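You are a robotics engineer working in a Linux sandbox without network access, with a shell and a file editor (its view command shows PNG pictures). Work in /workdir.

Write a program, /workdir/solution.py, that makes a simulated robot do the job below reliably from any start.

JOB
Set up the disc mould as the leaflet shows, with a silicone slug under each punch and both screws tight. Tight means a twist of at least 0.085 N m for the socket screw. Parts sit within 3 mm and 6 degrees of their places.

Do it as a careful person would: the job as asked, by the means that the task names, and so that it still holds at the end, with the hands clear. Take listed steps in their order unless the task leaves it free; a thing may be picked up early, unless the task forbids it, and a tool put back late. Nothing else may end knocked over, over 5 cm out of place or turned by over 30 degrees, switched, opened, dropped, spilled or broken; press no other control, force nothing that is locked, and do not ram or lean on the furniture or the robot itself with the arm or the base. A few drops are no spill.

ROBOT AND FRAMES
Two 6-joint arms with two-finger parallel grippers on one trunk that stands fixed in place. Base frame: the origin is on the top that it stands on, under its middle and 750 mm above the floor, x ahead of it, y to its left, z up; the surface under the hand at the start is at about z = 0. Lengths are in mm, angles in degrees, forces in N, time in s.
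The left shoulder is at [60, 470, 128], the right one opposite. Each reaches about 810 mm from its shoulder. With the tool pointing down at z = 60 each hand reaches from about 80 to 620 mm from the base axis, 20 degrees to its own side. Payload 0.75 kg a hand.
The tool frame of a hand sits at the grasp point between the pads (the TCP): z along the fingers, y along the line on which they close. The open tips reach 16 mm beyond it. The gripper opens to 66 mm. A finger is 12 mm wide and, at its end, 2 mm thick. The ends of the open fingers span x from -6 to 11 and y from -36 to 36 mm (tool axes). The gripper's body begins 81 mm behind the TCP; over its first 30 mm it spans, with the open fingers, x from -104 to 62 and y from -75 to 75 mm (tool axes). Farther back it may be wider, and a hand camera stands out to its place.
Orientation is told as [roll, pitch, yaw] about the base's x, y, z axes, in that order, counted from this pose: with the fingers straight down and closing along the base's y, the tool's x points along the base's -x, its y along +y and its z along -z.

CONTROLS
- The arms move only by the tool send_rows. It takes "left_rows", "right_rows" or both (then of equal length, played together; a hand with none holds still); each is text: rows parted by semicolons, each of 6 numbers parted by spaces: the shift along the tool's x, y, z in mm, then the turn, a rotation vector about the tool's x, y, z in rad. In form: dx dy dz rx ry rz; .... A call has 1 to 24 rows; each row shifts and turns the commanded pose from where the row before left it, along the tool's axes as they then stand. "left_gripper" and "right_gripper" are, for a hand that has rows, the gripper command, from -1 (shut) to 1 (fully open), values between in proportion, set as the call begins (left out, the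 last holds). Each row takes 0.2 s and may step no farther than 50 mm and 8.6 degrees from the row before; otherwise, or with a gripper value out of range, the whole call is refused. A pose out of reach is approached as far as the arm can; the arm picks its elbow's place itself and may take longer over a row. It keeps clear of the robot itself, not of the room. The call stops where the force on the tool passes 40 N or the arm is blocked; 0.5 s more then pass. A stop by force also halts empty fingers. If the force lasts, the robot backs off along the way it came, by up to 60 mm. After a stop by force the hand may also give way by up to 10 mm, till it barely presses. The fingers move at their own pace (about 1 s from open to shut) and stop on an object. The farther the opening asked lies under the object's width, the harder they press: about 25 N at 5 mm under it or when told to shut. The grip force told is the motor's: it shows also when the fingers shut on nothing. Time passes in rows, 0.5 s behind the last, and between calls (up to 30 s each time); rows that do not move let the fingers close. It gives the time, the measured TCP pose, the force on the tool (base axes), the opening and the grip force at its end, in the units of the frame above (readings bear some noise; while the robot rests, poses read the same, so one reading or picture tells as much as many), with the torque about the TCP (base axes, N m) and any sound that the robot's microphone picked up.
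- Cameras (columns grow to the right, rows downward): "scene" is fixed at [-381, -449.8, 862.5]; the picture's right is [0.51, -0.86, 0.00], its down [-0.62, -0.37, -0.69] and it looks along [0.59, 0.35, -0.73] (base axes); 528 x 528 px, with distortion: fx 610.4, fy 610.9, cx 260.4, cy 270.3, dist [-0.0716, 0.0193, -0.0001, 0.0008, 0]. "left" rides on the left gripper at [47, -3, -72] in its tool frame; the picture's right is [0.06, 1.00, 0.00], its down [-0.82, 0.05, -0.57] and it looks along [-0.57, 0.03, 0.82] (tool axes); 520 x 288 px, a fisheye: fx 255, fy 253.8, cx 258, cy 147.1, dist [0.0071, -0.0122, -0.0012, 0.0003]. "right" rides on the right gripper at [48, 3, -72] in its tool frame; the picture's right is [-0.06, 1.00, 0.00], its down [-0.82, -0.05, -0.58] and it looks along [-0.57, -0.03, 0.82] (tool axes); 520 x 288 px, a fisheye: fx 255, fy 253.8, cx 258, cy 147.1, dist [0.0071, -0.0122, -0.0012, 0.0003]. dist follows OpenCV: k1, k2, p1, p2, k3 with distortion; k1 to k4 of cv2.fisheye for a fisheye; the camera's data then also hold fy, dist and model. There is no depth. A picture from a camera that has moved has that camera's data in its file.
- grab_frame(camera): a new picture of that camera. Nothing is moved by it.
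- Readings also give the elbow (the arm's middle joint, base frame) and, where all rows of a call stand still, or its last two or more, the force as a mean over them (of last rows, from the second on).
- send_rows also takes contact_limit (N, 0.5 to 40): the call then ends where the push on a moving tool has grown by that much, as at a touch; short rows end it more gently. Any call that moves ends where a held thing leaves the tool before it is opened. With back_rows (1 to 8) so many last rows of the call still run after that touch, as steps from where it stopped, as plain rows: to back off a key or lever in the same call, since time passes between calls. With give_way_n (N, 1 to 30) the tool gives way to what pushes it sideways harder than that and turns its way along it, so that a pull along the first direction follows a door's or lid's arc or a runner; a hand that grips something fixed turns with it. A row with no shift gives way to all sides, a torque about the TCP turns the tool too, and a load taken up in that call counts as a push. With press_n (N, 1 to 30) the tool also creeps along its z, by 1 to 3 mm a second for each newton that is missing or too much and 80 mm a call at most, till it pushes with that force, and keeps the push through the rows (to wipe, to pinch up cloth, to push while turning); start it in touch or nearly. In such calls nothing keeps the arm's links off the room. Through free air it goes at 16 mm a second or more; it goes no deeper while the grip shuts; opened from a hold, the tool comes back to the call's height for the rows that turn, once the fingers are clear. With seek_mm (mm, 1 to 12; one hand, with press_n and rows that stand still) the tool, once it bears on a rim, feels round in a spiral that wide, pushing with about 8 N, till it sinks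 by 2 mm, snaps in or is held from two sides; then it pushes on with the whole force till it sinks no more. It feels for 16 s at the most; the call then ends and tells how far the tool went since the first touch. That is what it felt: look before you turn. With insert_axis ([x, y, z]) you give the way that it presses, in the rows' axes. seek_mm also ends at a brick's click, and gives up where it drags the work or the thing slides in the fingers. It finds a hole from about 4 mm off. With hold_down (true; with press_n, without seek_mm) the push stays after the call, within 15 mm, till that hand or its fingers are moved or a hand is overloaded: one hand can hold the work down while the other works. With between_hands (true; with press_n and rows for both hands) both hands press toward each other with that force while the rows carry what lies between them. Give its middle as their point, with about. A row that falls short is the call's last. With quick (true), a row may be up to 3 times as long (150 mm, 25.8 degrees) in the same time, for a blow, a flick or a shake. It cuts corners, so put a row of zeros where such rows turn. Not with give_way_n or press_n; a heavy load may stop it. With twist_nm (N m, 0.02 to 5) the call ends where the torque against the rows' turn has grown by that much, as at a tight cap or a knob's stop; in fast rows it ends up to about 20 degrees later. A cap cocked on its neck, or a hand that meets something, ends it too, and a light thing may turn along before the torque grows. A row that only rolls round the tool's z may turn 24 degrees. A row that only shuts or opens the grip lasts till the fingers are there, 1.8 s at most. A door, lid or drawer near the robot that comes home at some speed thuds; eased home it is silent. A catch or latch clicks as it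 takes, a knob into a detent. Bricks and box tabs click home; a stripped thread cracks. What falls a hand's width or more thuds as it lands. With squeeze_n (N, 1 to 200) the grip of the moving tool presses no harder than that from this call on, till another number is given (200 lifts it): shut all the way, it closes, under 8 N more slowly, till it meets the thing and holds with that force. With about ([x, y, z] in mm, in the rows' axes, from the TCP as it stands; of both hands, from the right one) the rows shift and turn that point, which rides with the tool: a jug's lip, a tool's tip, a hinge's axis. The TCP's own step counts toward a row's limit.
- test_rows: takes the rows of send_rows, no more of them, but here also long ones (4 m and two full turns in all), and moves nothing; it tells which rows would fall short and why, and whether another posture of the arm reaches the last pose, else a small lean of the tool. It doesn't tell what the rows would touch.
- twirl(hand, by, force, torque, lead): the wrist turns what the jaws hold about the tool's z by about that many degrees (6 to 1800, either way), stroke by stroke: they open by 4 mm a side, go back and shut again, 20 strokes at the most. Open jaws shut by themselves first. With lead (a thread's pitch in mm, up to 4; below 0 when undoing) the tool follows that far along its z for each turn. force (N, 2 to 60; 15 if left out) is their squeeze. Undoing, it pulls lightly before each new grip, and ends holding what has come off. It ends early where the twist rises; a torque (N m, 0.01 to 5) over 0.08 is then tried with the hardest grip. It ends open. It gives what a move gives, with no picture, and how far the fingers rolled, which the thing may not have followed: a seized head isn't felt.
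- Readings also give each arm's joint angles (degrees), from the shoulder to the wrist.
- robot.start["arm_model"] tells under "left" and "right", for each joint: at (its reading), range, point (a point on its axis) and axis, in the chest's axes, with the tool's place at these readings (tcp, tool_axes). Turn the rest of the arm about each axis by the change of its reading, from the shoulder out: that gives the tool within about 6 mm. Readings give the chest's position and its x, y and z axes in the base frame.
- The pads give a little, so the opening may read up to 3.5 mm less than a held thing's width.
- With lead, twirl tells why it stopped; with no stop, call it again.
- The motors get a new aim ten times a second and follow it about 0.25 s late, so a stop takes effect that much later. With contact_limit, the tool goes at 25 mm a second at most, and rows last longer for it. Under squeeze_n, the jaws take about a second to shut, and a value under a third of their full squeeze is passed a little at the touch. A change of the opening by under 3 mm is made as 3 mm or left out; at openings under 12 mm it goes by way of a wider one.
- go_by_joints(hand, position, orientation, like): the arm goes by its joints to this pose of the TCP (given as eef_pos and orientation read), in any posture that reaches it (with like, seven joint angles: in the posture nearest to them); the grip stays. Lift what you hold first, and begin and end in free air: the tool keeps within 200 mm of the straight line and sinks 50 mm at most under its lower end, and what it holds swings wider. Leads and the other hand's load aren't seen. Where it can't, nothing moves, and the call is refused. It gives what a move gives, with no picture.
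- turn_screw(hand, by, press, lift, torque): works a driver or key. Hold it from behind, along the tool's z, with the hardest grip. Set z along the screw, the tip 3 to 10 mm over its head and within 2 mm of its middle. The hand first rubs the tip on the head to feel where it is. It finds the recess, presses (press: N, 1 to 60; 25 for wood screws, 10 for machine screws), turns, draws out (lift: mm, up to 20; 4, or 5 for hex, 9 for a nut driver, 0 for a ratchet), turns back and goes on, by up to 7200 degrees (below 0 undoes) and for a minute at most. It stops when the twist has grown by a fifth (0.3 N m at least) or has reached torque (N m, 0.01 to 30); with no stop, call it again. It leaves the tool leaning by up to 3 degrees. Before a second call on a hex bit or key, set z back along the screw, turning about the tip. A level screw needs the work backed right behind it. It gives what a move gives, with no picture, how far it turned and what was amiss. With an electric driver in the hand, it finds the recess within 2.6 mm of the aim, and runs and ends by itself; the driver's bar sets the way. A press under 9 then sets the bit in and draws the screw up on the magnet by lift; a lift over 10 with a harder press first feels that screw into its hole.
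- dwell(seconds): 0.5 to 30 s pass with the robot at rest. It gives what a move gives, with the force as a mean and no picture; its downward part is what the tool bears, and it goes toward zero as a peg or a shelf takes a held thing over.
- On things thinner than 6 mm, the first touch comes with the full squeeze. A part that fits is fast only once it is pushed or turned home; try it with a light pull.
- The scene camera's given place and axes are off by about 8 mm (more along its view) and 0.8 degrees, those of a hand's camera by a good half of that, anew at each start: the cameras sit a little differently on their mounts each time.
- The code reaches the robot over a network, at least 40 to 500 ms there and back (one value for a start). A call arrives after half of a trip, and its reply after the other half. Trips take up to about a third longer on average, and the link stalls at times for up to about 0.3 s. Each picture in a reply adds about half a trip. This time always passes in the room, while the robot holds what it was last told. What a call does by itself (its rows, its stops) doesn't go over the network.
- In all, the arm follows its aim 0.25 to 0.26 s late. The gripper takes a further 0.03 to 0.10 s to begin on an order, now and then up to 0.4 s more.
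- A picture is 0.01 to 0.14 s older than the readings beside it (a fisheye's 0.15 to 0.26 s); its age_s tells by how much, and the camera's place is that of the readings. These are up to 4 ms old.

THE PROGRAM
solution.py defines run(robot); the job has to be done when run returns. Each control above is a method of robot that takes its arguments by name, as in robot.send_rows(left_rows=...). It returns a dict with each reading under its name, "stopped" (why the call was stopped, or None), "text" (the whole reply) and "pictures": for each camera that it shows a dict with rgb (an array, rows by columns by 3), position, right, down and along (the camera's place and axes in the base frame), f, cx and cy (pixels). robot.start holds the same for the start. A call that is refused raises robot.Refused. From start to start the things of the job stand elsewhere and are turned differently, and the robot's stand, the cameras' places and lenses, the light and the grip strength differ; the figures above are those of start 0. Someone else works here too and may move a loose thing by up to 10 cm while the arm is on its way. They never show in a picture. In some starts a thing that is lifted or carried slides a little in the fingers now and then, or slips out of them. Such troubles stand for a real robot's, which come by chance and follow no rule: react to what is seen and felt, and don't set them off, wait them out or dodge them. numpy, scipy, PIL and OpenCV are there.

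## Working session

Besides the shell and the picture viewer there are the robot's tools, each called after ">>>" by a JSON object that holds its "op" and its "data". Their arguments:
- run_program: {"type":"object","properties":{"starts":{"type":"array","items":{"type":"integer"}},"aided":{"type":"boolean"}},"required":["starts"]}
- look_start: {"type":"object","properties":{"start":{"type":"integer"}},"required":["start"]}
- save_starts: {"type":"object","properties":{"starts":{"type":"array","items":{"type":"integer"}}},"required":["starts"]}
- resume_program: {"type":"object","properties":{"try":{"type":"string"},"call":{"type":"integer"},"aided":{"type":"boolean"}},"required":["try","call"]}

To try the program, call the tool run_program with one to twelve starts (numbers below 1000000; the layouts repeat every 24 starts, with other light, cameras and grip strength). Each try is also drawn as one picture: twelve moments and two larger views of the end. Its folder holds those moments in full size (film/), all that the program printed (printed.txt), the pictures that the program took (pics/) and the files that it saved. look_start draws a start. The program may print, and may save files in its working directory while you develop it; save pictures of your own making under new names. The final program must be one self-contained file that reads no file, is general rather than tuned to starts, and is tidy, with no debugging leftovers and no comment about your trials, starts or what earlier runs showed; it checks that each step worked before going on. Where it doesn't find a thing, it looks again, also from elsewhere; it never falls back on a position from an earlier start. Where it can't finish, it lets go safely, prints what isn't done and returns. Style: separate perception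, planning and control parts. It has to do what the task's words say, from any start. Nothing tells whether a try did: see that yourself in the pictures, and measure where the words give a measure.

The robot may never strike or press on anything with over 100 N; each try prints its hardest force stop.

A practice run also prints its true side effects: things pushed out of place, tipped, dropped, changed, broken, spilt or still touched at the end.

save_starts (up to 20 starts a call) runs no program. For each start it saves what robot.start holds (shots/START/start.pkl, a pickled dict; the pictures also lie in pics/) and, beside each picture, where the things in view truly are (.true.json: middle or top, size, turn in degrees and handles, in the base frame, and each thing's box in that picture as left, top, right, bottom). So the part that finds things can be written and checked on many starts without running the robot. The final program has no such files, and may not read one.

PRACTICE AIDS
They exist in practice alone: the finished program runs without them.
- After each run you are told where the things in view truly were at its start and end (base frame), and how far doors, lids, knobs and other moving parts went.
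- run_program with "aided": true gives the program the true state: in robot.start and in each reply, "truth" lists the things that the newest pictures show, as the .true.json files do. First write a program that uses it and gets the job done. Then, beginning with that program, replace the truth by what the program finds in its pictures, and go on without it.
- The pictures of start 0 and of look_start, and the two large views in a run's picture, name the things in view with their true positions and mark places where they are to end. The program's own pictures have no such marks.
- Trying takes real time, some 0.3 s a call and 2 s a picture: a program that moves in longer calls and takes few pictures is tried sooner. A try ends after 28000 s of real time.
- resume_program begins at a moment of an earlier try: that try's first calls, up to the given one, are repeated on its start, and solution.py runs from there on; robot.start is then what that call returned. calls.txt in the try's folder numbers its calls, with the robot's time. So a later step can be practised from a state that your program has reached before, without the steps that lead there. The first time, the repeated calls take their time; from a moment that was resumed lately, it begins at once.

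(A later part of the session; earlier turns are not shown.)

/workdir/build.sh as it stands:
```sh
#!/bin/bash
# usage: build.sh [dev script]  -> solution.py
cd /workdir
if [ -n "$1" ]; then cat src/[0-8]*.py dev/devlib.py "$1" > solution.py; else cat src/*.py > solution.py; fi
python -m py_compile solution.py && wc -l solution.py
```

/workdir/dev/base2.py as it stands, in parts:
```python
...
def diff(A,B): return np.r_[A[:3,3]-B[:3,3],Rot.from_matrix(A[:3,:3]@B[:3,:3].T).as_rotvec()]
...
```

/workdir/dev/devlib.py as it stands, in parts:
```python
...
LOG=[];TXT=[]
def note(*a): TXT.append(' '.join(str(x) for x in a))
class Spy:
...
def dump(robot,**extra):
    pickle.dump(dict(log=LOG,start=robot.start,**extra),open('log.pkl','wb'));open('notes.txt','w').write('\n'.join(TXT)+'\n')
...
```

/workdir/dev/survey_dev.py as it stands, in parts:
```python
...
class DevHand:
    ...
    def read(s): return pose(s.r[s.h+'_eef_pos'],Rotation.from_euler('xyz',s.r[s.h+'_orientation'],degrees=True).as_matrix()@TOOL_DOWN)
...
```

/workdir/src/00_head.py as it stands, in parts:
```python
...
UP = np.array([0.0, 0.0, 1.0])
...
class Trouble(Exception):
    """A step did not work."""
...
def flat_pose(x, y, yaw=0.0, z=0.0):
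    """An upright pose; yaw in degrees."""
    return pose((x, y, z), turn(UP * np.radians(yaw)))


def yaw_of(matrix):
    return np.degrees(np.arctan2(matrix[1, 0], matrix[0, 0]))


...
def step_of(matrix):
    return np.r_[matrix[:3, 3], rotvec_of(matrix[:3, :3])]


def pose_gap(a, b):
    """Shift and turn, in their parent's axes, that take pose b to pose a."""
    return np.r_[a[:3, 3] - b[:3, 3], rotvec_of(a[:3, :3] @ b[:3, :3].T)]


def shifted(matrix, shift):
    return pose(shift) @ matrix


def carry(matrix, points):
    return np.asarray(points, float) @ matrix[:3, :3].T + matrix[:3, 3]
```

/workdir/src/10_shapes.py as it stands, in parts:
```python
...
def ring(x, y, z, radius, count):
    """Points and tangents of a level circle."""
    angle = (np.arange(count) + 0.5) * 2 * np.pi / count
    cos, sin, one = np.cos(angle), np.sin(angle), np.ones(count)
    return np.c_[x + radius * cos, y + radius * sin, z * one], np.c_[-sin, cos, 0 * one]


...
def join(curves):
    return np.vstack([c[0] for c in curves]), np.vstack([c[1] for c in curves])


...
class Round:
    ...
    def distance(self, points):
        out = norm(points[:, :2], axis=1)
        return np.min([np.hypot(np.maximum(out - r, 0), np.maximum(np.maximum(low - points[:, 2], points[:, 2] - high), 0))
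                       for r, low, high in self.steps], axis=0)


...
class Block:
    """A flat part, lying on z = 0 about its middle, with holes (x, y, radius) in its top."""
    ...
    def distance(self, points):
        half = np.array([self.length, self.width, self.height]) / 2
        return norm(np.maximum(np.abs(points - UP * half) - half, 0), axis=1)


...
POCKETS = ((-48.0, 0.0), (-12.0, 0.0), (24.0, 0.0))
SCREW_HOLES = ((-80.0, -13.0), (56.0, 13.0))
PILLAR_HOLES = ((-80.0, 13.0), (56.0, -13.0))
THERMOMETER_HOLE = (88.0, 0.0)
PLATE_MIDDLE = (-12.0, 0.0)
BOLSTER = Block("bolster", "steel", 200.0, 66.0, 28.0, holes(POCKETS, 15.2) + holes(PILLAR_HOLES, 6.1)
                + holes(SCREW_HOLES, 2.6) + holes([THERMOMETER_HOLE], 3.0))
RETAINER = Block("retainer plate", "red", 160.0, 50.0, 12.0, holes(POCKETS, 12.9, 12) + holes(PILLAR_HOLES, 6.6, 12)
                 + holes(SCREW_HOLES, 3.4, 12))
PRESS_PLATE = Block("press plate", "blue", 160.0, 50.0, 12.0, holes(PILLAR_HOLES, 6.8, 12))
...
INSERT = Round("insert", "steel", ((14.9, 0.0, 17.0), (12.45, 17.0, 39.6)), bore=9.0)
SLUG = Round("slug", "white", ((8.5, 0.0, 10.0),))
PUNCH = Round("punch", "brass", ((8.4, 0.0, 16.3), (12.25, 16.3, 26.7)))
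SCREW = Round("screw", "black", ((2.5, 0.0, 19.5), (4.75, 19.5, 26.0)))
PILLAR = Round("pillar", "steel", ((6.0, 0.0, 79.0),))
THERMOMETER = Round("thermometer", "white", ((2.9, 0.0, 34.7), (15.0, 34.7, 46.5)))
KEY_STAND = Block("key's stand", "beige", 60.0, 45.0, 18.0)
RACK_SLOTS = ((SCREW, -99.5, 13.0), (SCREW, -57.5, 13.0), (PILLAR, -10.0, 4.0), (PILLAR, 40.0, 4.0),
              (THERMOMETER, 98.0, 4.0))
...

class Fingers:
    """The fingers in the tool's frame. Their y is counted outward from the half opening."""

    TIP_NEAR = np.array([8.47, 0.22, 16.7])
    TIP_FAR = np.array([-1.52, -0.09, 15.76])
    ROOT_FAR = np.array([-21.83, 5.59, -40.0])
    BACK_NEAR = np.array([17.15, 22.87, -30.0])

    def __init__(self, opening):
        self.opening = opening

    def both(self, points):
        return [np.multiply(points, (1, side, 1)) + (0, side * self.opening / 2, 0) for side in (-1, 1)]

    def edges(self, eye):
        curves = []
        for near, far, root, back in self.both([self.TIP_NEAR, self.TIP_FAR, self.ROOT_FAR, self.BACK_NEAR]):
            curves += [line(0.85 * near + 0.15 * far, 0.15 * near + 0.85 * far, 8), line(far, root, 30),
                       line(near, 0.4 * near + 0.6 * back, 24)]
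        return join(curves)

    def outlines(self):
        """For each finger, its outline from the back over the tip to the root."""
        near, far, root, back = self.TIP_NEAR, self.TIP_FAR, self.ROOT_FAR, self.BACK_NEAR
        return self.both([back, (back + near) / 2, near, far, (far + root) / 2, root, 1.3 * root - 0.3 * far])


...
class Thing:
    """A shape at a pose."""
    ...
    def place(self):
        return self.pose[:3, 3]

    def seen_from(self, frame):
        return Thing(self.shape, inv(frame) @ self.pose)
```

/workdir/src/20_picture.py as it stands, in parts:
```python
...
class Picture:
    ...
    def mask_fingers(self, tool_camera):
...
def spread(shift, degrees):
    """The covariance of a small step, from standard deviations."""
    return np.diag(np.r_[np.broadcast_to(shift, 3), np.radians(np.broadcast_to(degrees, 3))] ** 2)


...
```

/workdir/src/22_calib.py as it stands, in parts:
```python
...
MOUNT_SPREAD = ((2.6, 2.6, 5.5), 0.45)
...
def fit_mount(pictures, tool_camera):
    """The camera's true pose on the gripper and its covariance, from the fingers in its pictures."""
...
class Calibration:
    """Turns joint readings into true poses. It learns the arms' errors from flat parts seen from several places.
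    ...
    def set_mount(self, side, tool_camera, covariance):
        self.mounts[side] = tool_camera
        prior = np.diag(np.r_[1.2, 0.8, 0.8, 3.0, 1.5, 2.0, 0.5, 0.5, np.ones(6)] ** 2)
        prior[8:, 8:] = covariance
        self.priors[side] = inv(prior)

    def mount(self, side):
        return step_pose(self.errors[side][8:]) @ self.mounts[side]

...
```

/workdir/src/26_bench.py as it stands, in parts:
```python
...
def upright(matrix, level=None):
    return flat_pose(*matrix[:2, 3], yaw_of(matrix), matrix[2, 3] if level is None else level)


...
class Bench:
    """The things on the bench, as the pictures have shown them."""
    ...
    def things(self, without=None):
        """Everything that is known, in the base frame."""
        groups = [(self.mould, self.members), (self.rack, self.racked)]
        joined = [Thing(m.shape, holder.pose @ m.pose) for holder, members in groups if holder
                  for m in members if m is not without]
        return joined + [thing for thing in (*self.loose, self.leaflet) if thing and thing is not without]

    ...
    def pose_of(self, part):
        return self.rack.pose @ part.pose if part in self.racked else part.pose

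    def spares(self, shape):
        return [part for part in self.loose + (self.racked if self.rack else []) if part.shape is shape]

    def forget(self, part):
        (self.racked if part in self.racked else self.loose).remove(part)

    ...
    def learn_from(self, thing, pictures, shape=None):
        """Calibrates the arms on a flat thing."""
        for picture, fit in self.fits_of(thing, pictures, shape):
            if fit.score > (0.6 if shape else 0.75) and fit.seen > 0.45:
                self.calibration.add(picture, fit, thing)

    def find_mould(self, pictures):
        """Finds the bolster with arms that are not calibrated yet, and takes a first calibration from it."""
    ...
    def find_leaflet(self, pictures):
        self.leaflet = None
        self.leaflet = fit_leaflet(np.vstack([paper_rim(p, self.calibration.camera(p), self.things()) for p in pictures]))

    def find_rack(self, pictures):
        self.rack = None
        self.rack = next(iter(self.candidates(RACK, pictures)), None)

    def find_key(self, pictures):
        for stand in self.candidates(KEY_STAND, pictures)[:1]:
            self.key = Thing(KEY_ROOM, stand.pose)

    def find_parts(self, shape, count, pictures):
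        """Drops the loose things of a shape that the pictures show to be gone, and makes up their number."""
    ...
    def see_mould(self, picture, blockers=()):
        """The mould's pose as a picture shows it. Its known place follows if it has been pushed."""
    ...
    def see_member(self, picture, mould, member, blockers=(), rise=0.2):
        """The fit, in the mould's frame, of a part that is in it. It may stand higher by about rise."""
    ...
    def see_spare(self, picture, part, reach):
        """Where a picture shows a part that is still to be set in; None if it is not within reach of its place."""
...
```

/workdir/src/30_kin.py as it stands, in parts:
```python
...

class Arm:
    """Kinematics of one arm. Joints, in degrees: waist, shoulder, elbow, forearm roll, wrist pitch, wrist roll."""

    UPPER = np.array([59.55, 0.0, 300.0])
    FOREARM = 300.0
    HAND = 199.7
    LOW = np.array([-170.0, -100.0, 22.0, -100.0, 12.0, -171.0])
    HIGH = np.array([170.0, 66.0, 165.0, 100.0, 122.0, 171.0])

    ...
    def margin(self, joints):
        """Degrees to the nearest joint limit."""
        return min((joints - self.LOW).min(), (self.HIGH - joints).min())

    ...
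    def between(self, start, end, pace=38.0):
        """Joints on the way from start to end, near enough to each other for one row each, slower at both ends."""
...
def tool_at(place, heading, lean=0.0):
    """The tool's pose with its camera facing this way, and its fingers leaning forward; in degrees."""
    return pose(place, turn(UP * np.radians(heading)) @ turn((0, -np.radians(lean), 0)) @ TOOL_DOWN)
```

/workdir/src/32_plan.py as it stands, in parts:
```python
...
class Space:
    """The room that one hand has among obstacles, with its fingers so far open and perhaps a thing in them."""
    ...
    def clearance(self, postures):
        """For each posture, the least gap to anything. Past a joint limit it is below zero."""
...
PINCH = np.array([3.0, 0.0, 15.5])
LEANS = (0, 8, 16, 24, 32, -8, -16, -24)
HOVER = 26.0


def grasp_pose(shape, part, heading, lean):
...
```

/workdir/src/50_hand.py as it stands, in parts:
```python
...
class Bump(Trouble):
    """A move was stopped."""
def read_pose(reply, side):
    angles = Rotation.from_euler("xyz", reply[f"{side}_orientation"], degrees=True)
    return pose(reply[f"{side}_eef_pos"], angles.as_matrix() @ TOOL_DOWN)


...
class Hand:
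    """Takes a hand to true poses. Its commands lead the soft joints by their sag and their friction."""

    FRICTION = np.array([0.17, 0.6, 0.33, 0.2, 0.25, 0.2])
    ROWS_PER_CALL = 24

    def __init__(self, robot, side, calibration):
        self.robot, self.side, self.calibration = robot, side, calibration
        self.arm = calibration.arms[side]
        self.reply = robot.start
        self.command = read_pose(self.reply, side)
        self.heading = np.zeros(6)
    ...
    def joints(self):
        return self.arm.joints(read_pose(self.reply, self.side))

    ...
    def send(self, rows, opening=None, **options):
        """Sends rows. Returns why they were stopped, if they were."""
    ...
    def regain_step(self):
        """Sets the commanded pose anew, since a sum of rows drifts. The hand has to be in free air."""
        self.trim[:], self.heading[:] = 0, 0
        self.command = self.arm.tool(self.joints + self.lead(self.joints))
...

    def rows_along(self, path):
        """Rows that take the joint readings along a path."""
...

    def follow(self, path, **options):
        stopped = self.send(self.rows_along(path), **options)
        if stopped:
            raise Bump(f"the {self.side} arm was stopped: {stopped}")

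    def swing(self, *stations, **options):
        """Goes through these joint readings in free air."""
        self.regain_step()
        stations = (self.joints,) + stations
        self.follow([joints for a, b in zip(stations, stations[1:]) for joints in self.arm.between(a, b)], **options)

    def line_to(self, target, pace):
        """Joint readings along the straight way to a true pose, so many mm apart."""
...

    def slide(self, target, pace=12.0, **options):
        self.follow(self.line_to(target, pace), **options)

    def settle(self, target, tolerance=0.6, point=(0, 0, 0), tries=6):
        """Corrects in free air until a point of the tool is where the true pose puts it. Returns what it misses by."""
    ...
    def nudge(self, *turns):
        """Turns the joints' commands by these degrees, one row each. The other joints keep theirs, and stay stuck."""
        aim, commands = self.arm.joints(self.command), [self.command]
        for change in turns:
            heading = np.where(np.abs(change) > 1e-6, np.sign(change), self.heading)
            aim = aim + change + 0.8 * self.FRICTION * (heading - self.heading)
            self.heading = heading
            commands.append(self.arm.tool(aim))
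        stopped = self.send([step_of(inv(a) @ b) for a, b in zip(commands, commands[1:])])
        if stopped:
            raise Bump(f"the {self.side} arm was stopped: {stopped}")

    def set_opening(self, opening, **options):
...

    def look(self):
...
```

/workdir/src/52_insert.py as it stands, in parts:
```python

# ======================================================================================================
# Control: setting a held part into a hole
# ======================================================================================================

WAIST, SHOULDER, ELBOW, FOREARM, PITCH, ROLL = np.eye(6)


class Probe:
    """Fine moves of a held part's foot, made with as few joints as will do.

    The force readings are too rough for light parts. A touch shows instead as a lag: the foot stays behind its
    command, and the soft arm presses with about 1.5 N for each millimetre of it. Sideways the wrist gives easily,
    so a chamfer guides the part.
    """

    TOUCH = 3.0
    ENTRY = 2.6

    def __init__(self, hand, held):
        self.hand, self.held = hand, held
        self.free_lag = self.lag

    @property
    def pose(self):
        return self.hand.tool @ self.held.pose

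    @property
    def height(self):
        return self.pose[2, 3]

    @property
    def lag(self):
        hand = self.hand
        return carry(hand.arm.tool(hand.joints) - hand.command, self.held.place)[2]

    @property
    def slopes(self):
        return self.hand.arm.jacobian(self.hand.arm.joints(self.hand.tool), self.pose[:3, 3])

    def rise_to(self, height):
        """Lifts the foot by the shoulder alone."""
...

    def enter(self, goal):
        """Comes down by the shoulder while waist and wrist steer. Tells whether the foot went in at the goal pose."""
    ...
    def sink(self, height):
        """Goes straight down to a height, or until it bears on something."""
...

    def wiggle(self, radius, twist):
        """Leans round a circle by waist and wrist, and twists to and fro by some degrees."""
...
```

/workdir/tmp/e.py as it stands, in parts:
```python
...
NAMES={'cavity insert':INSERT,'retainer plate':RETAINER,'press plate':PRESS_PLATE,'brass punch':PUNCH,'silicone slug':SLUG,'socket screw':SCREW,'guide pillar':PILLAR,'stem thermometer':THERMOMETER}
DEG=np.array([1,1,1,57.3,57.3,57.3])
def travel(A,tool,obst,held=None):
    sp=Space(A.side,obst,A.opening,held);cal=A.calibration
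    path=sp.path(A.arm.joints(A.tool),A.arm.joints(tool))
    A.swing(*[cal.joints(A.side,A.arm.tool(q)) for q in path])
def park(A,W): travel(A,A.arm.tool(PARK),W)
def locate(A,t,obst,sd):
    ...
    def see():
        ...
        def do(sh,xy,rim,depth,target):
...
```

```bash
cd /workdir && python - <<'E'
s=open('src/32_plan.py').read()
i=s.index('# ======================================================================================================\n# Planning: grasps')
s=s[:i]+'''# ======================================================================================================
# Planning: grasps, strokes and views
# ======================================================================================================

@dataclass(frozen=True)
class Handling:
    """How a kind of part is taken. Heights count from the part's foot."""
    side: str        # the hand that is tried first
    tips: float      # the height at which the fingertips grip
    width: float     # the part's width there
    opening: float   # the fingers' opening while they come down around it
    rise: float      # how far it is lifted straight up
    squeeze: float = 200.0
    lean: float = 0.0


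HANDLING = {
    INSERT: Handling("left", 27.0, 25.0, 44.0, 45.0),
    RETAINER: Handling("left", 4.0, 50.0, 66.0, 50.0),
    PRESS_PLATE: Handling("left", 4.0, 50.0, 66.0, 50.0),
    SCREW: Handling("right", 21.0, 9.5, 26.0, 30.0),
    SLUG: Handling("right", 6.0, 17.0, 34.0, 40.0, squeeze=7.0),
    PUNCH: Handling("right", 19.5, 24.5, 42.0, 40.0),
    PILLAR: Handling("right", 64.0, 12.0, 30.0, 36.0),
    THERMOMETER: Handling("right", 37.0, 30.0, 48.0, 36.0, lean=20.0),
}
LEANS = (0, 8, 16, 24, 32, -8, -16, -24, -32)
HOVER = 26.0


@dataclass(frozen=True)
class Seat:
    """A part's place in the bolster's frame, with the heights of its foot at the hole's rim and at home."""
    shape: object
    place: tuple
    rim: float
    home: float
    fall: float = 0.0   # how far above home the fingers have to let go

    def at(self, height):
        return flat_pose(*self.place, 0, height)


@dataclass(frozen=True)
class Grasp:
    """The heading is counted from the part's own yaw if it is a plate."""
    part: Thing
    side: str
    lean: float
    heading: float

    def tool(self, part_pose):
        own = yaw_of(part_pose) if isinstance(self.part.shape, Block) else 0.0
        return grasp_pose(self.part.shape, part_pose, own + self.heading, self.lean)


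def grasp_pose(shape, part, heading, lean):
    """The tool's pose that grips an upright part."""
    return tool_at(part[:3, 3] + UP * HANDLING[shape].tips, heading, lean) @ pose(-PINCH)


def strain(space, tool, rises):
    """How ill a tool pose, and the way up from it, suits the arm; infinite where it will not do."""
    postures, gaps = space.postures([shifted(tool, UP * rise) for rise in rises])
    if gaps.min() < 0.5 or np.abs(np.diff(postures, axis=0)).max() > 60:
        return np.inf
    waist, shoulder, elbow, forearm, pitch, roll = postures[0]
    return (20 / (gaps.min() + 1) + (forearm / 25) ** 2 + abs(roll) / 70 + (max(50 - elbow, 0) / 12) ** 2
            + (max(40 - pitch, 0) / 12) ** 2 + 4 / (1 + min(space.arm.margin(joints) for joints in postures)))


def seat_strain(side, obstacles, seat, mould, tool_part, turns):
    """The strain and the turn of the easiest way to hold a part, which has this pose in the hand, into its seat."""
    space = Space(side, obstacles, min(HANDLING[seat.shape].width + 8, 66))
    depth, goal = seat.rim - seat.home - seat.fall, mould @ seat.at(seat.home + seat.fall)
    return min((strain(space, goal @ flat_pose(0, 0, angle) @ inv(tool_part), (0, depth + 8, depth + HOVER)), angle)
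               for angle in turns)


def turns_for(shape):
    return np.arange(0.0, 360.0, 180.0 if isinstance(shape, Block) else 15.0)


def plan_grasp(bench, seat):
    """The easiest grasp on any spare part that also suits the seat. Keeps off the hex key if it can."""
    shape, handling = seat.shape, HANDLING[seat.shape]
    for side, key in itertools.product(sorted(SIDES, key=lambda side: side != handling.side), (bench.key, None)):
        best = (np.inf, None)
        for lean in sorted(LEANS, key=lambda lean: abs(lean - handling.lean)):
            cost = abs(lean - handling.lean) / 6
            if cost < best[0]:
                cost += seat_strain(side, bench.things(), seat, bench.mould.pose, inv(grasp_pose(shape, pose(), 0, lean)),
                                    turns_for(shape))[0]
            for part in bench.spares(shape) if cost < best[0] else ():
                space = Space(side, bench.things(without=part) + [key] * bool(key), handling.opening)
                for grasp in (Grasp(part, side, lean, heading) for heading in turns_for(shape)):
                    total = cost + strain(space, grasp.tool(bench.pose_of(part)), (0, 12, HOVER, handling.rise))
                    best = min(best, (total, grasp), key=lambda option: option[0])
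        if best[1]:
            return best[1]
    raise Trouble(f"no grasp suits the {shape.name}")


def turning_pose(axis, height, heading):
    """The tool's pose with the fingertips around a screw's head."""
    return tool_at((*axis[:2], height), heading) @ pose((1, 0, 0) - PINCH)


def plan_strokes(obstacles, axis, height, opening):
    """The arm, and the first and the last heading, of the longest clockwise stroke around a screw."""
    options = []
    for side in SIDES:
        space = Space(side, obstacles, opening)
        reach = axis[:2] - space.arm.shoulder[:2]
        headings = np.degrees(np.arctan2(reach[1], reach[0])) + np.arange(-150.0, 151.0, 10.0)
        postures, low = space.postures([turning_pose(axis, height + 4, heading) for heading in headings])
        _, high = space.postures([turning_pose(axis, height + HOVER, heading) for heading in headings])
        for free, run in itertools.groupby(range(len(headings)), lambda k: low[k] > 3.5 and high[k] > 8):
            run = list(run)
            if free and len(run) > 8:
                spare = max(1, (len(run) - 25) // 2)
                first, last = headings[run[-1 - spare]], headings[run[spare]]
                options.append((first - last - 8 * max(60 - postures[0][2], 0) - norm(reach) / 10, side, first, last))
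    if not options:
        raise Trouble("there is no room to turn the screw")
    return max(options)[1:]


PARK = np.array([35.0, -8.0, 100.0, 0.0, 112.0, 0.0])
NEAR_VIEW, FAR_VIEW = np.array([0, -8, 105, 0, 112, 0.0]), np.array([0, 6, 83, 0, 103, 0.0])
SURVEY = {"left": [NEAR_VIEW + WAIST * waist for waist in (35, 62, 87, 112)]
          + [FAR_VIEW + WAIST * waist for waist in (96, 81, 66, 51)],
          "right": [NEAR_VIEW + WAIST * waist for waist in (10, 35, 65, 95)]
          + [FAR_VIEW + WAIST * waist for waist in (90, 74, 58, 42)]}


def views_of(arm, place):
    """Tool poses that show a place on the bench from near by, and from different sides."""
    reach = place[:2] - arm.shoulder[:2]
    outward, bearing = np.r_[reach / norm(reach), 0], np.degrees(np.arctan2(reach[1], reach[0]))
    return [tool_at(place * (1, 1, 0) - back * outward + height * UP, bearing + aside * arm.sign, lean)
            for aside, back, height, lean in ((0, 60, 140, 0), (-50, 40, 120, 0), (45, 30, 120, 5), (0, 70, 110, 20))]
'''
open('src/32_plan.py','w').write(s)
s=open('src/52_insert.py').read()
s=s.replace('WAIST, SHOULDER, ELBOW, FOREARM, PITCH, ROLL = np.eye(6)\n\n\n','')
open('src/52_insert.py','w').write(s)
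s=open('src/30_kin.py').read()
s=s.replace('class Arm:','SIDES = ("left", "right")\nWAIST, SHOULDER, ELBOW, FOREARM, PITCH, ROLL = np.eye(6)\n\n\nclass Arm:')
open('src/30_kin.py','w').write(s)
s=open('src/10_shapes.py').read()
s=s.replace('RACK_SLOTS =','KEY_ROOM = Block("hex key", "black", 130.0, 50.0, 23.0)\nRACK_SLOTS =')
s=s.replace('\n\nclass Fingers:','\n# The point of the tool, between the fingertips, at which parts are gripped.\nPINCH = np.array([3.0, 0.0, 15.5])\n\n\nclass Fingers:')
open('src/10_shapes.py','w').write(s)
s=open('src/50_hand.py').read()
s=s.replace('FRICTION = np.array([0.17, 0.6, 0.33, 0.2, 0.25, 0.2])','FRICTION = np.array([0.17, 0.7, 0.33, 0.2, 0.25, 0.2])')
s=s.replace('''        stopped = self.send([step_of(inv(a) @ b) for a, b in zip(commands, commands[1:])])
        if stopped:
            raise Bump(f"the {self.side} arm was stopped: {stopped}")
''','''        self.move([step_of(inv(a) @ b) for a, b in zip(commands, commands[1:])])
''').replace('''    def follow(self, path, **options):
        stopped = self.send(self.rows_along(path), **options)
        if stopped:
            raise Bump(f"the {self.side} arm was stopped: {stopped}")
''','''    def move(self, rows):
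        stopped = self.send(rows)
        if stopped:
            raise Bump(f"the {self.side} arm was stopped: {stopped}")

    def follow(self, path):
        self.move(self.rows_along(path))
''').replace('*stations, **options','*stations').replace('self.arm.between(a, b)], **options)','self.arm.between(a, b)])').replace('pace=12.0, **options','pace=12.0').replace('self.line_to(target, pace), **options)','self.line_to(target, pace))')
open('src/50_hand.py','w').write(s)
E
cat > src/60_fitter.py <<'E'


# ======================================================================================================
# Control: looking round, taking, setting in, tightening
# ======================================================================================================

class Moved(Trouble):
    """A thing is not where it was seen before."""


def mount_of(start, side):
    """The camera's pose on the gripper as the robot tells it."""
    data = start["pictures"][side]
    axes = Rotation.from_matrix(np.c_[data["right"], data["down"], data["along"]]).as_matrix()
    return inv(read_pose(start, side)) @ pose(data["position"], axes)


class Fitter:
    """Both hands at work on the bench."""

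    # Where the foot is aimed, from the hole as seen, at one attempt after another.
    AIMS = ((0, 0), (0, 0), *ring(0, 0, 0, 1.2, 4)[0][:, :2], (0, 0), *ring(0, 0, 0, 2.2, 6)[0][:, :2])

    def __init__(self, robot):
        self.start = robot.start
        self.calibration = Calibration({side: Arm(side) for side in SIDES})
        self.hands = {side: Hand(robot, side, self.calibration) for side in SIDES}
        self.bench = Bench(self.calibration)
        self.at_work = None
        self.held = None
        self.taken_from = None

    def use(self, side):
        """The hand of this side, with the other one out of its way."""
        if self.at_work and self.at_work.side != side:
            self.park()
        self.at_work = self.hands[side]
        return self.at_work

    def space(self):
        return Space(self.at_work.side, self.bench.things(), self.at_work.opening, self.held)

    def travel(self, tool):
        hand = self.at_work
        path = self.space().path(hand.arm.joints(hand.tool), hand.arm.joints(tool))
        hand.swing(*[self.calibration.joints(hand.side, hand.arm.tool(joints)) for joints in path])

    def park(self):
        if self.at_work:
            self.travel(self.at_work.arm.tool(PARK))
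            self.at_work = None

    def look_from(self, side, tools):
        """Pictures from those of these poses that are free."""
        hand, pictures = self.use(side), []
        if hand.opening < 60:
            self.travel(hand.arm.tool(NEAR_VIEW + WAIST * np.clip(hand.joints[0], 20, 90)))
            hand.set_opening(66)
        for tool, gap in zip(tools, self.space().postures(tools)[1]):
            if gap > 22:
                self.travel(tool)
                pictures.append(hand.look())
        return pictures

    def look_over(self, side, shift=0.0):
        """Pictures of all the bench that one hand can see."""
        return self.look_from(side, [self.hands[side].arm.tool(joints + WAIST * shift) for joints in SURVEY[side]])

    def look_at(self, side, place):
        return self.look_from(side, views_of(self.hands[side].arm, place))

    def survey(self):
        """Calibrates the arms and finds everything."""
        bench, pictures = self.bench, {}
        for hand in self.hands.values():
            hand.swing(PARK)
        for side in SIDES:
            self.calibration.set_mount(side, mount_of(self.start, side), spread(*MOUNT_SPREAD))
            pictures[side] = self.look_over(side)
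            self.calibration.set_mount(side, *fit_mount(pictures[side][:4], mount_of(self.start, side)))
            for picture in pictures[side]:
                picture.mask_fingers(self.calibration.mount(side))
        for shift in (8, -8, None):
            if bench.find_mould(pictures["left"] + pictures["right"]):
                break
            if shift is None:
                raise Trouble("the bolster is not in sight")
            for side in SIDES:
                pictures[side] += self.look_over(side, shift)
        bench.find_rack(pictures["right"])
        bench.find_leaflet(pictures["left"] + pictures["right"])
        for side in SIDES[::-1]:
            close = self.look_at(side, bench.mould.place)
            bench.learn_from(bench.mould, close + pictures[side])
            pictures[side] += close
        if bench.rack:
            bench.learn_from(bench.rack, pictures["right"], LOADED_RACK)
        for shape in (RETAINER, PRESS_PLATE):
            bench.find_parts(shape, 1, pictures["left"])
            for plate in bench.spares(shape):
                bench.learn_from(plate, pictures["left"])
        bench.find_leaflet(pictures["left"] + pictures["right"])
        bench.find_key(pictures["right"])
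        for shape in (INSERT, PUNCH, SLUG):
            bench.find_parts(shape, len(POCKETS), pictures[HANDLING[shape].side])

    def search(self, shape, count):
        """Looks over the bench again for the parts of a shape, from elsewhere if that shows none."""
        bench, first = self.bench, HANDLING[shape].side
        for side, shift in ((first, 0), (first, 9), *((side, 0) for side in SIDES if side != first)):
            pictures = self.look_over(side, shift)
            if any(member.shape is shape for member in bench.racked):
                bench.find_rack(pictures)
            else:
                bench.find_parts(shape, count, pictures)
            if bench.spares(shape):
                return
        raise Trouble(f"no {shape.name} is in sight")

    def take(self, seat):
        """Takes a part for a seat and lifts it."""
        bench, shape, handling = self.bench, seat.shape, HANDLING[seat.shape]
        grasp = plan_grasp(bench, seat)
        hand, part = self.use(grasp.side), grasp.part
        planned, over = bench.pose_of(part), shape.height - handling.tips
        note(' take', shape.name, grasp.side, grasp.lean, grasp.heading, planned[:3, 3])  #DEV
        hand.set_opening(handling.opening)
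        self.travel(shifted(grasp.tool(planned), UP * (over + HOVER)))
        seen = bench.see_spare(hand.look(), part, 6.0)
        if seen is not None:
            hand.slide(shifted(grasp.tool(seen), UP * (over + 6)))
            seen = bench.see_spare(hand.look(), part, 2.0)
        if seen is None:
            raise Moved(f"the {shape.name} is not where it was")
        tool = grasp.tool(seen)
        hand.slide(tool, 6)
        hand.settle(tool, 1.2, PINCH, 3)
        hand.set_opening(0, squeeze_n=handling.squeeze)
        note('  shut', hand.opening, hand.reply[hand.side + '_gripper_force'], pose_gap(hand.tool, tool)[:3])  #DEV
        if not -3.5 < hand.opening - handling.width < 1.5:
            raise Moved(f"the fingers have missed the {shape.name}")
        self.held = Thing(shape, pose((inv(hand.tool) @ seen - inv(tool) @ seen)[:3, 3] * (1, 0, 1)) @ inv(tool) @ seen)
        self.taken_from = seen
        bench.forget(part)
        hand.slide(shifted(hand.tool, UP * handling.rise), 8)
        self.see_held(hand.look())

    def see_held(self, picture):
        shape = self.held.shape
        if picture.opening < HANDLING[shape].width - 4:
            raise Bump(f"the {shape.name} has slipped out")
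        self.bench.see_held(picture, self.held)

    def see_hole(self, seat, mould=None):
        """Looks at the held part and at the mould. Returns the mould's pose as it suits this seat."""
        bench, hand = self.bench, self.at_work
        picture = hand.look()
        self.see_held(picture)
        blockers = [self.held.seen_from(self.calibration.mount(hand.side))]
        seen = bench.see_mould(picture, blockers)
        if seen is None:
            if mould is None:
                raise Moved("the mould is not where it was")
            return mould
        hole = seat.at(seat.rim)[:3, 3]
        rim = carry(seen, hole)
        for member in bench.members:
            if abs(member.place[2] + member.shape.height - seat.rim) < 1 and member.shape.distance(carry(inv(member.pose), [hole]))[0] < 1:
                fit = bench.see_member(picture, seen, member, blockers)
                note('  target %.2f %.2f' % (fit.score, fit.seen), carry(fit.pose @ inv(member.pose), hole) - hole)  #DEV
                rim = carry(seen @ fit.pose @ inv(member.pose), hole)
        level = upright(seen)
        return shifted(level, rim - carry(level, hole))

    def set_in(self, seat):
        """Carries the held part to its seat, feels it in and lets go."""
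        bench, hand, held = self.bench, self.at_work, self.held
        cost, angle = seat_strain(hand.side, bench.things(), seat, bench.mould.pose, held.pose, turns_for(seat.shape))
        if not np.isfinite(cost):
            raise Trouble(f"the {seat.shape.name} lies askew in the hand")

        def part_at(mould, height):
            return mould @ seat.at(height) @ flat_pose(0, 0, angle)

        over = part_at(bench.mould.pose, seat.rim + HOVER) @ inv(held.pose)
        aside = isinstance(seat.shape, Block)
        self.travel(self.beside(over) if aside else over)
        mould = self.see_hole(seat)
        if aside:
            hand.slide(part_at(mould, seat.rim + HOVER) @ inv(held.pose))
        hand.slide(part_at(mould, seat.rim + 9) @ inv(held.pose), 8)
        probe = Probe(hand, held)
        for attempt, aim in enumerate(self.AIMS):
            mould = self.see_hole(seat, mould)
            note('  peck', attempt, pose_gap(probe.pose, part_at(mould, seat.rim)) * DEG)  #DEV
            if attempt:
                probe.rise_to(mould[2, 3] + seat.rim + 6)
            if probe.enter(shifted(part_at(mould, seat.rim), (*aim, 0))):
                break
        else:
            probe.rise_to(mould[2, 3] + seat.rim + 6)
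            raise Trouble(f"the {seat.shape.name} does not go in")
        bottom = mould[2, 3] + seat.home + seat.fall
        for radius in (2.0, 4.0, 4.0, None):
            probe.sink(bottom - 1.0 * (not seat.fall))
            if probe.height < bottom + 1.5 or radius is None:
                break
            probe.wiggle(radius, 1.0 if aside else 4.0)
        note('  sunk to %.1f' % (probe.height - mould[2, 3]))  #DEV
        self.let_go()

    def beside(self, tool):
        """A pose next to this one from which a held plate does not hide the mould."""
        options = [shifted(tool, tool[:3, 1] * shift) for shift in (-52, 52)]
        return options[np.argmax(self.space().postures(options)[1])]

    def let_go(self):
        hand, shape = self.at_work, self.held.shape
        tool = hand.tool
        hand.set_opening(HANDLING[shape].width + 8, squeeze_n=200)
        self.held = None
        hand.slide(shifted(tool, UP * (shape.height - HANDLING[shape].tips + HOVER)), 8)

    def check(self, seat):
        """Looks whether a part is home in its seat, and enters it in the mould if so."""
        bench, hand = self.bench, self.at_work
        member = Thing(seat.shape, seat.at(seat.home))
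        bench.members.append(member)
        picture = hand.look()
        mould = bench.see_mould(picture)
        fit = bench.see_member(picture, bench.mould.pose if mould is None else mould, member, rise=5.0)
        note('  check %.2f %.2f' % (fit.score, fit.seen), pose_gap(fit.pose, member.pose) * DEG, true_of(seat, bench))  #DEV

    def tighten(self, member):
        """Runs a screw down with the fingertips, stroke by stroke, and goes on until they slip on its head."""
        bench = self.bench
        axis = carry(bench.mould.pose, member.place)
        side, first, last = plan_strokes(bench.things(without=member), axis, SCREW_HOME + SCREW_GRIP, TURNING_OPENING)
        hand = self.use(side)
        hand.set_opening(TURNING_OPENING, squeeze_n=200)
        note(' turn', side, first, last)  #DEV
        self.travel(turning_pose(axis, member.place[2] + SCREW_GRIP + HOVER, first))
        seated = 0
        for stroke in range(int(3400 / (first - last)) + 4):
            if stroke % 4 == 0:
                if stroke:
                    hand.slide(turning_pose(axis, member.place[2] + SCREW_GRIP + 15, first), 8)
                    hand.regain_step()
                picture = hand.look()
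                mould = bench.see_mould(picture)
                if mould is None:
                    raise Moved("the mould is not where it was")
                fit = bench.see_member(picture, mould, member, rise=1.0)
                axis, ground = carry(mould, fit.pose[:3, 3]), carry(mould, member.place * (1, 1, 0))[2]
                note('  screw %.2f %.2f' % (fit.score, fit.seen), fit.pose[:3, 3] - member.place, member.place[2], true_of(Seat(SCREW, member.place[:2], 0, 0), bench))  #DEV
            start = ground + member.place[2] + SCREW_GRIP
            member.pose[2, 3] = max(member.place[2] - SCREW_PITCH * (first - last) / 360, SCREW_HOME)
            end = ground + member.place[2] + SCREW_GRIP
            hand.slide(turning_pose(axis, start, first), 5)
            hand.settle(turning_pose(axis, start, first), 1.0, PINCH, 3)
            hand.set_opening(0)
            count = int((first - last) / 8) + 1
            path = [self.calibration.joints(side, turning_pose(axis, height, heading))
                    for height, heading in zip(np.linspace(start, end, count + 1), np.linspace(first, last, count + 1))]
            lags = []
            for part in np.array_split(path[1:], 4 if seated < 1 else count):
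                hand.follow(part)
                lags.append((hand.arm.joints(hand.command) - hand.joints)[5] * hand.heading[5])
            note('  stroke', stroke, hand.opening, hand.reply[side + '_gripper_force'], np.array(lags), '%.2f' % np.mean(lags))  #DEV
            hand.set_opening(TURNING_OPENING)
            seated += member.place[2] <= SCREW_HOME
            if seated > 2:
                break
            hand.follow(path[::-1])
        hand.slide(shifted(hand.tool, UP * HOVER), 8)
E
cat > src/70_job.py <<'E'


# ======================================================================================================
# The job
# ======================================================================================================

SEATS = ([Seat(INSERT, place, 28.0, 10.0) for place in POCKETS[::-1]]
         + [Seat(RETAINER, PLATE_MIDDLE, 49.6, 28.0)]
         + [Seat(SCREW, place, 40.0, 26.0) for place in SCREW_HOLES]
         + [Seat(SLUG, place, 49.6, 30.5, fall=16.0) for place in POCKETS]
         + [Seat(PUNCH, place, 49.6, 41.5) for place in POCKETS]
         + [Seat(PILLAR, place, 40.0, 6.0) for place in PILLAR_HOLES]
         + [Seat(PRESS_PLATE, PLATE_MIDDLE, 85.0, 68.3)]
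         + [Seat(THERMOMETER, THERMOMETER_HOLE, 28.0, 6.0)])
E
cat >> src/10_shapes.py <<'E'
E
python - <<'E'
s=open('/workdir/src/32_plan.py').read()
s=s.replace('HOVER = 26.0\n','HOVER = 26.0\nSCREW_HOME, SCREW_PITCH, SCREW_GRIP, TURNING_OPENING = 20.0, 1.0, 21.6, 18.0\n')
open('/workdir/src/32_plan.py','w').write(s)
s=open('/workdir/dev/devlib.py').read()
s+='''DEG=np.array([1,1,1,57.3,57.3,57.3])
NAMES={'cavity insert':INSERT,'retainer plate':RETAINER,'press plate':PRESS_PLATE,'brass punch':PUNCH,'silicone slug':SLUG,'socket screw':SCREW,'guide pillar':PILLAR,'stem thermometer':THERMOMETER,'mould bolster':BOLSTER}
def true_of(seat,bench):
    T=next((e['truth'] for e in LOG[::-1] if e['kind']=='pic'),None) or [];p=carry(bench.mould.pose,(*seat.place,0))
    return [(t['foot_top_z'],t['tilt'],t['yaw']) for t in T if NAMES.get(t['name']) is seat.shape and norm(t['centre'][:2]-p[:2])<17]
'''
s=s.replace("def note(*a): TXT.append(' '.join(str(x) for x in a))","def note(*a): TXT.append('%4d '%(LOG[-1]['n'] if LOG else 0)+' '.join(str(x) for x in a))")
open('/workdir/dev/devlib.py','w').write(s)
E
cat > dev/e11.py <<'E'
def run(robot):
    robot=Spy(robot);F=Fitter(robot)
    try:
        F.survey();note('cal',[F.calibration.errors[h][:8] for h in SIDES]);note([(t.shape.name,t.place[:2].round().tolist()) for t in F.bench.things()])
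        for k,seat in enumerate(SEATS):
            robot.tag='%d %s'%(k,seat.shape.name);note('==',robot.tag);pickle.dump((F.calibration,F.bench),open('state%d.pkl'%k,'wb')) if 0 else 0
            for attempt in range(3):
                try: F.take(seat);break
                except Moved as e:
                    note('MOVED',e);F.at_work.set_opening(HANDLING[seat.shape].opening);F.at_work.slide(shifted(F.at_work.tool,UP*30));F.search(seat.shape,sum(s.shape is seat.shape for s in SEATS[k:]))
            F.set_in(seat);F.check(seat)
            if k==5:
                for m in F.bench.members[-2:]:F.tighten(m)
        F.park()
    except Trouble as e: note('TROUBLE',e);print('TROUBLE',robot.tag,e)
    finally: dump(robot,cal=(F.calibration.errors,F.calibration.mounts),B=F.bench.mould and F.bench.mould.pose)
E
./build.sh dev/e11.py; python - <<'E'
from dev.off import *
for h in SIDES:
    for q in SURVEY[h]: print(h,q[0],ARMS[h].tool(q)[:3,3].round(),Space(h,[],66).clearance([q]).round())
E
```

```text
1795 solution.py
left 35.0 [239. 345. 222.] [173.]
left 62.0 [162. 277. 222.] [173.]
left 87.0 [ 71. 252. 222.] [117.]
left 112.0 [-22. 268. 222.] [83.]
left 96.0 [ 24. 123. 230.] [24.]
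left 81.0 [115. 125. 230.] [111.]
left 66.0 [202. 151. 230.] [195.]
left 51.0 [280. 199. 230.] [236.]
right 10.0 [ 275. -432.  222.] [173.]
right 35.0 [ 239. -345.  222.] [173.]
right 65.0 [ 152. -272.  222.] [173.]
right 95.0 [  41. -253.  222.] [87.]
right 90.0 [  60. -121.  230.] [70.]
right 74.0 [ 156. -135.  230.] [148.]
right 58.0 [ 245. -174.  230.] [236.]
right 42.0 [ 319. -236.  230.] [236.]
```

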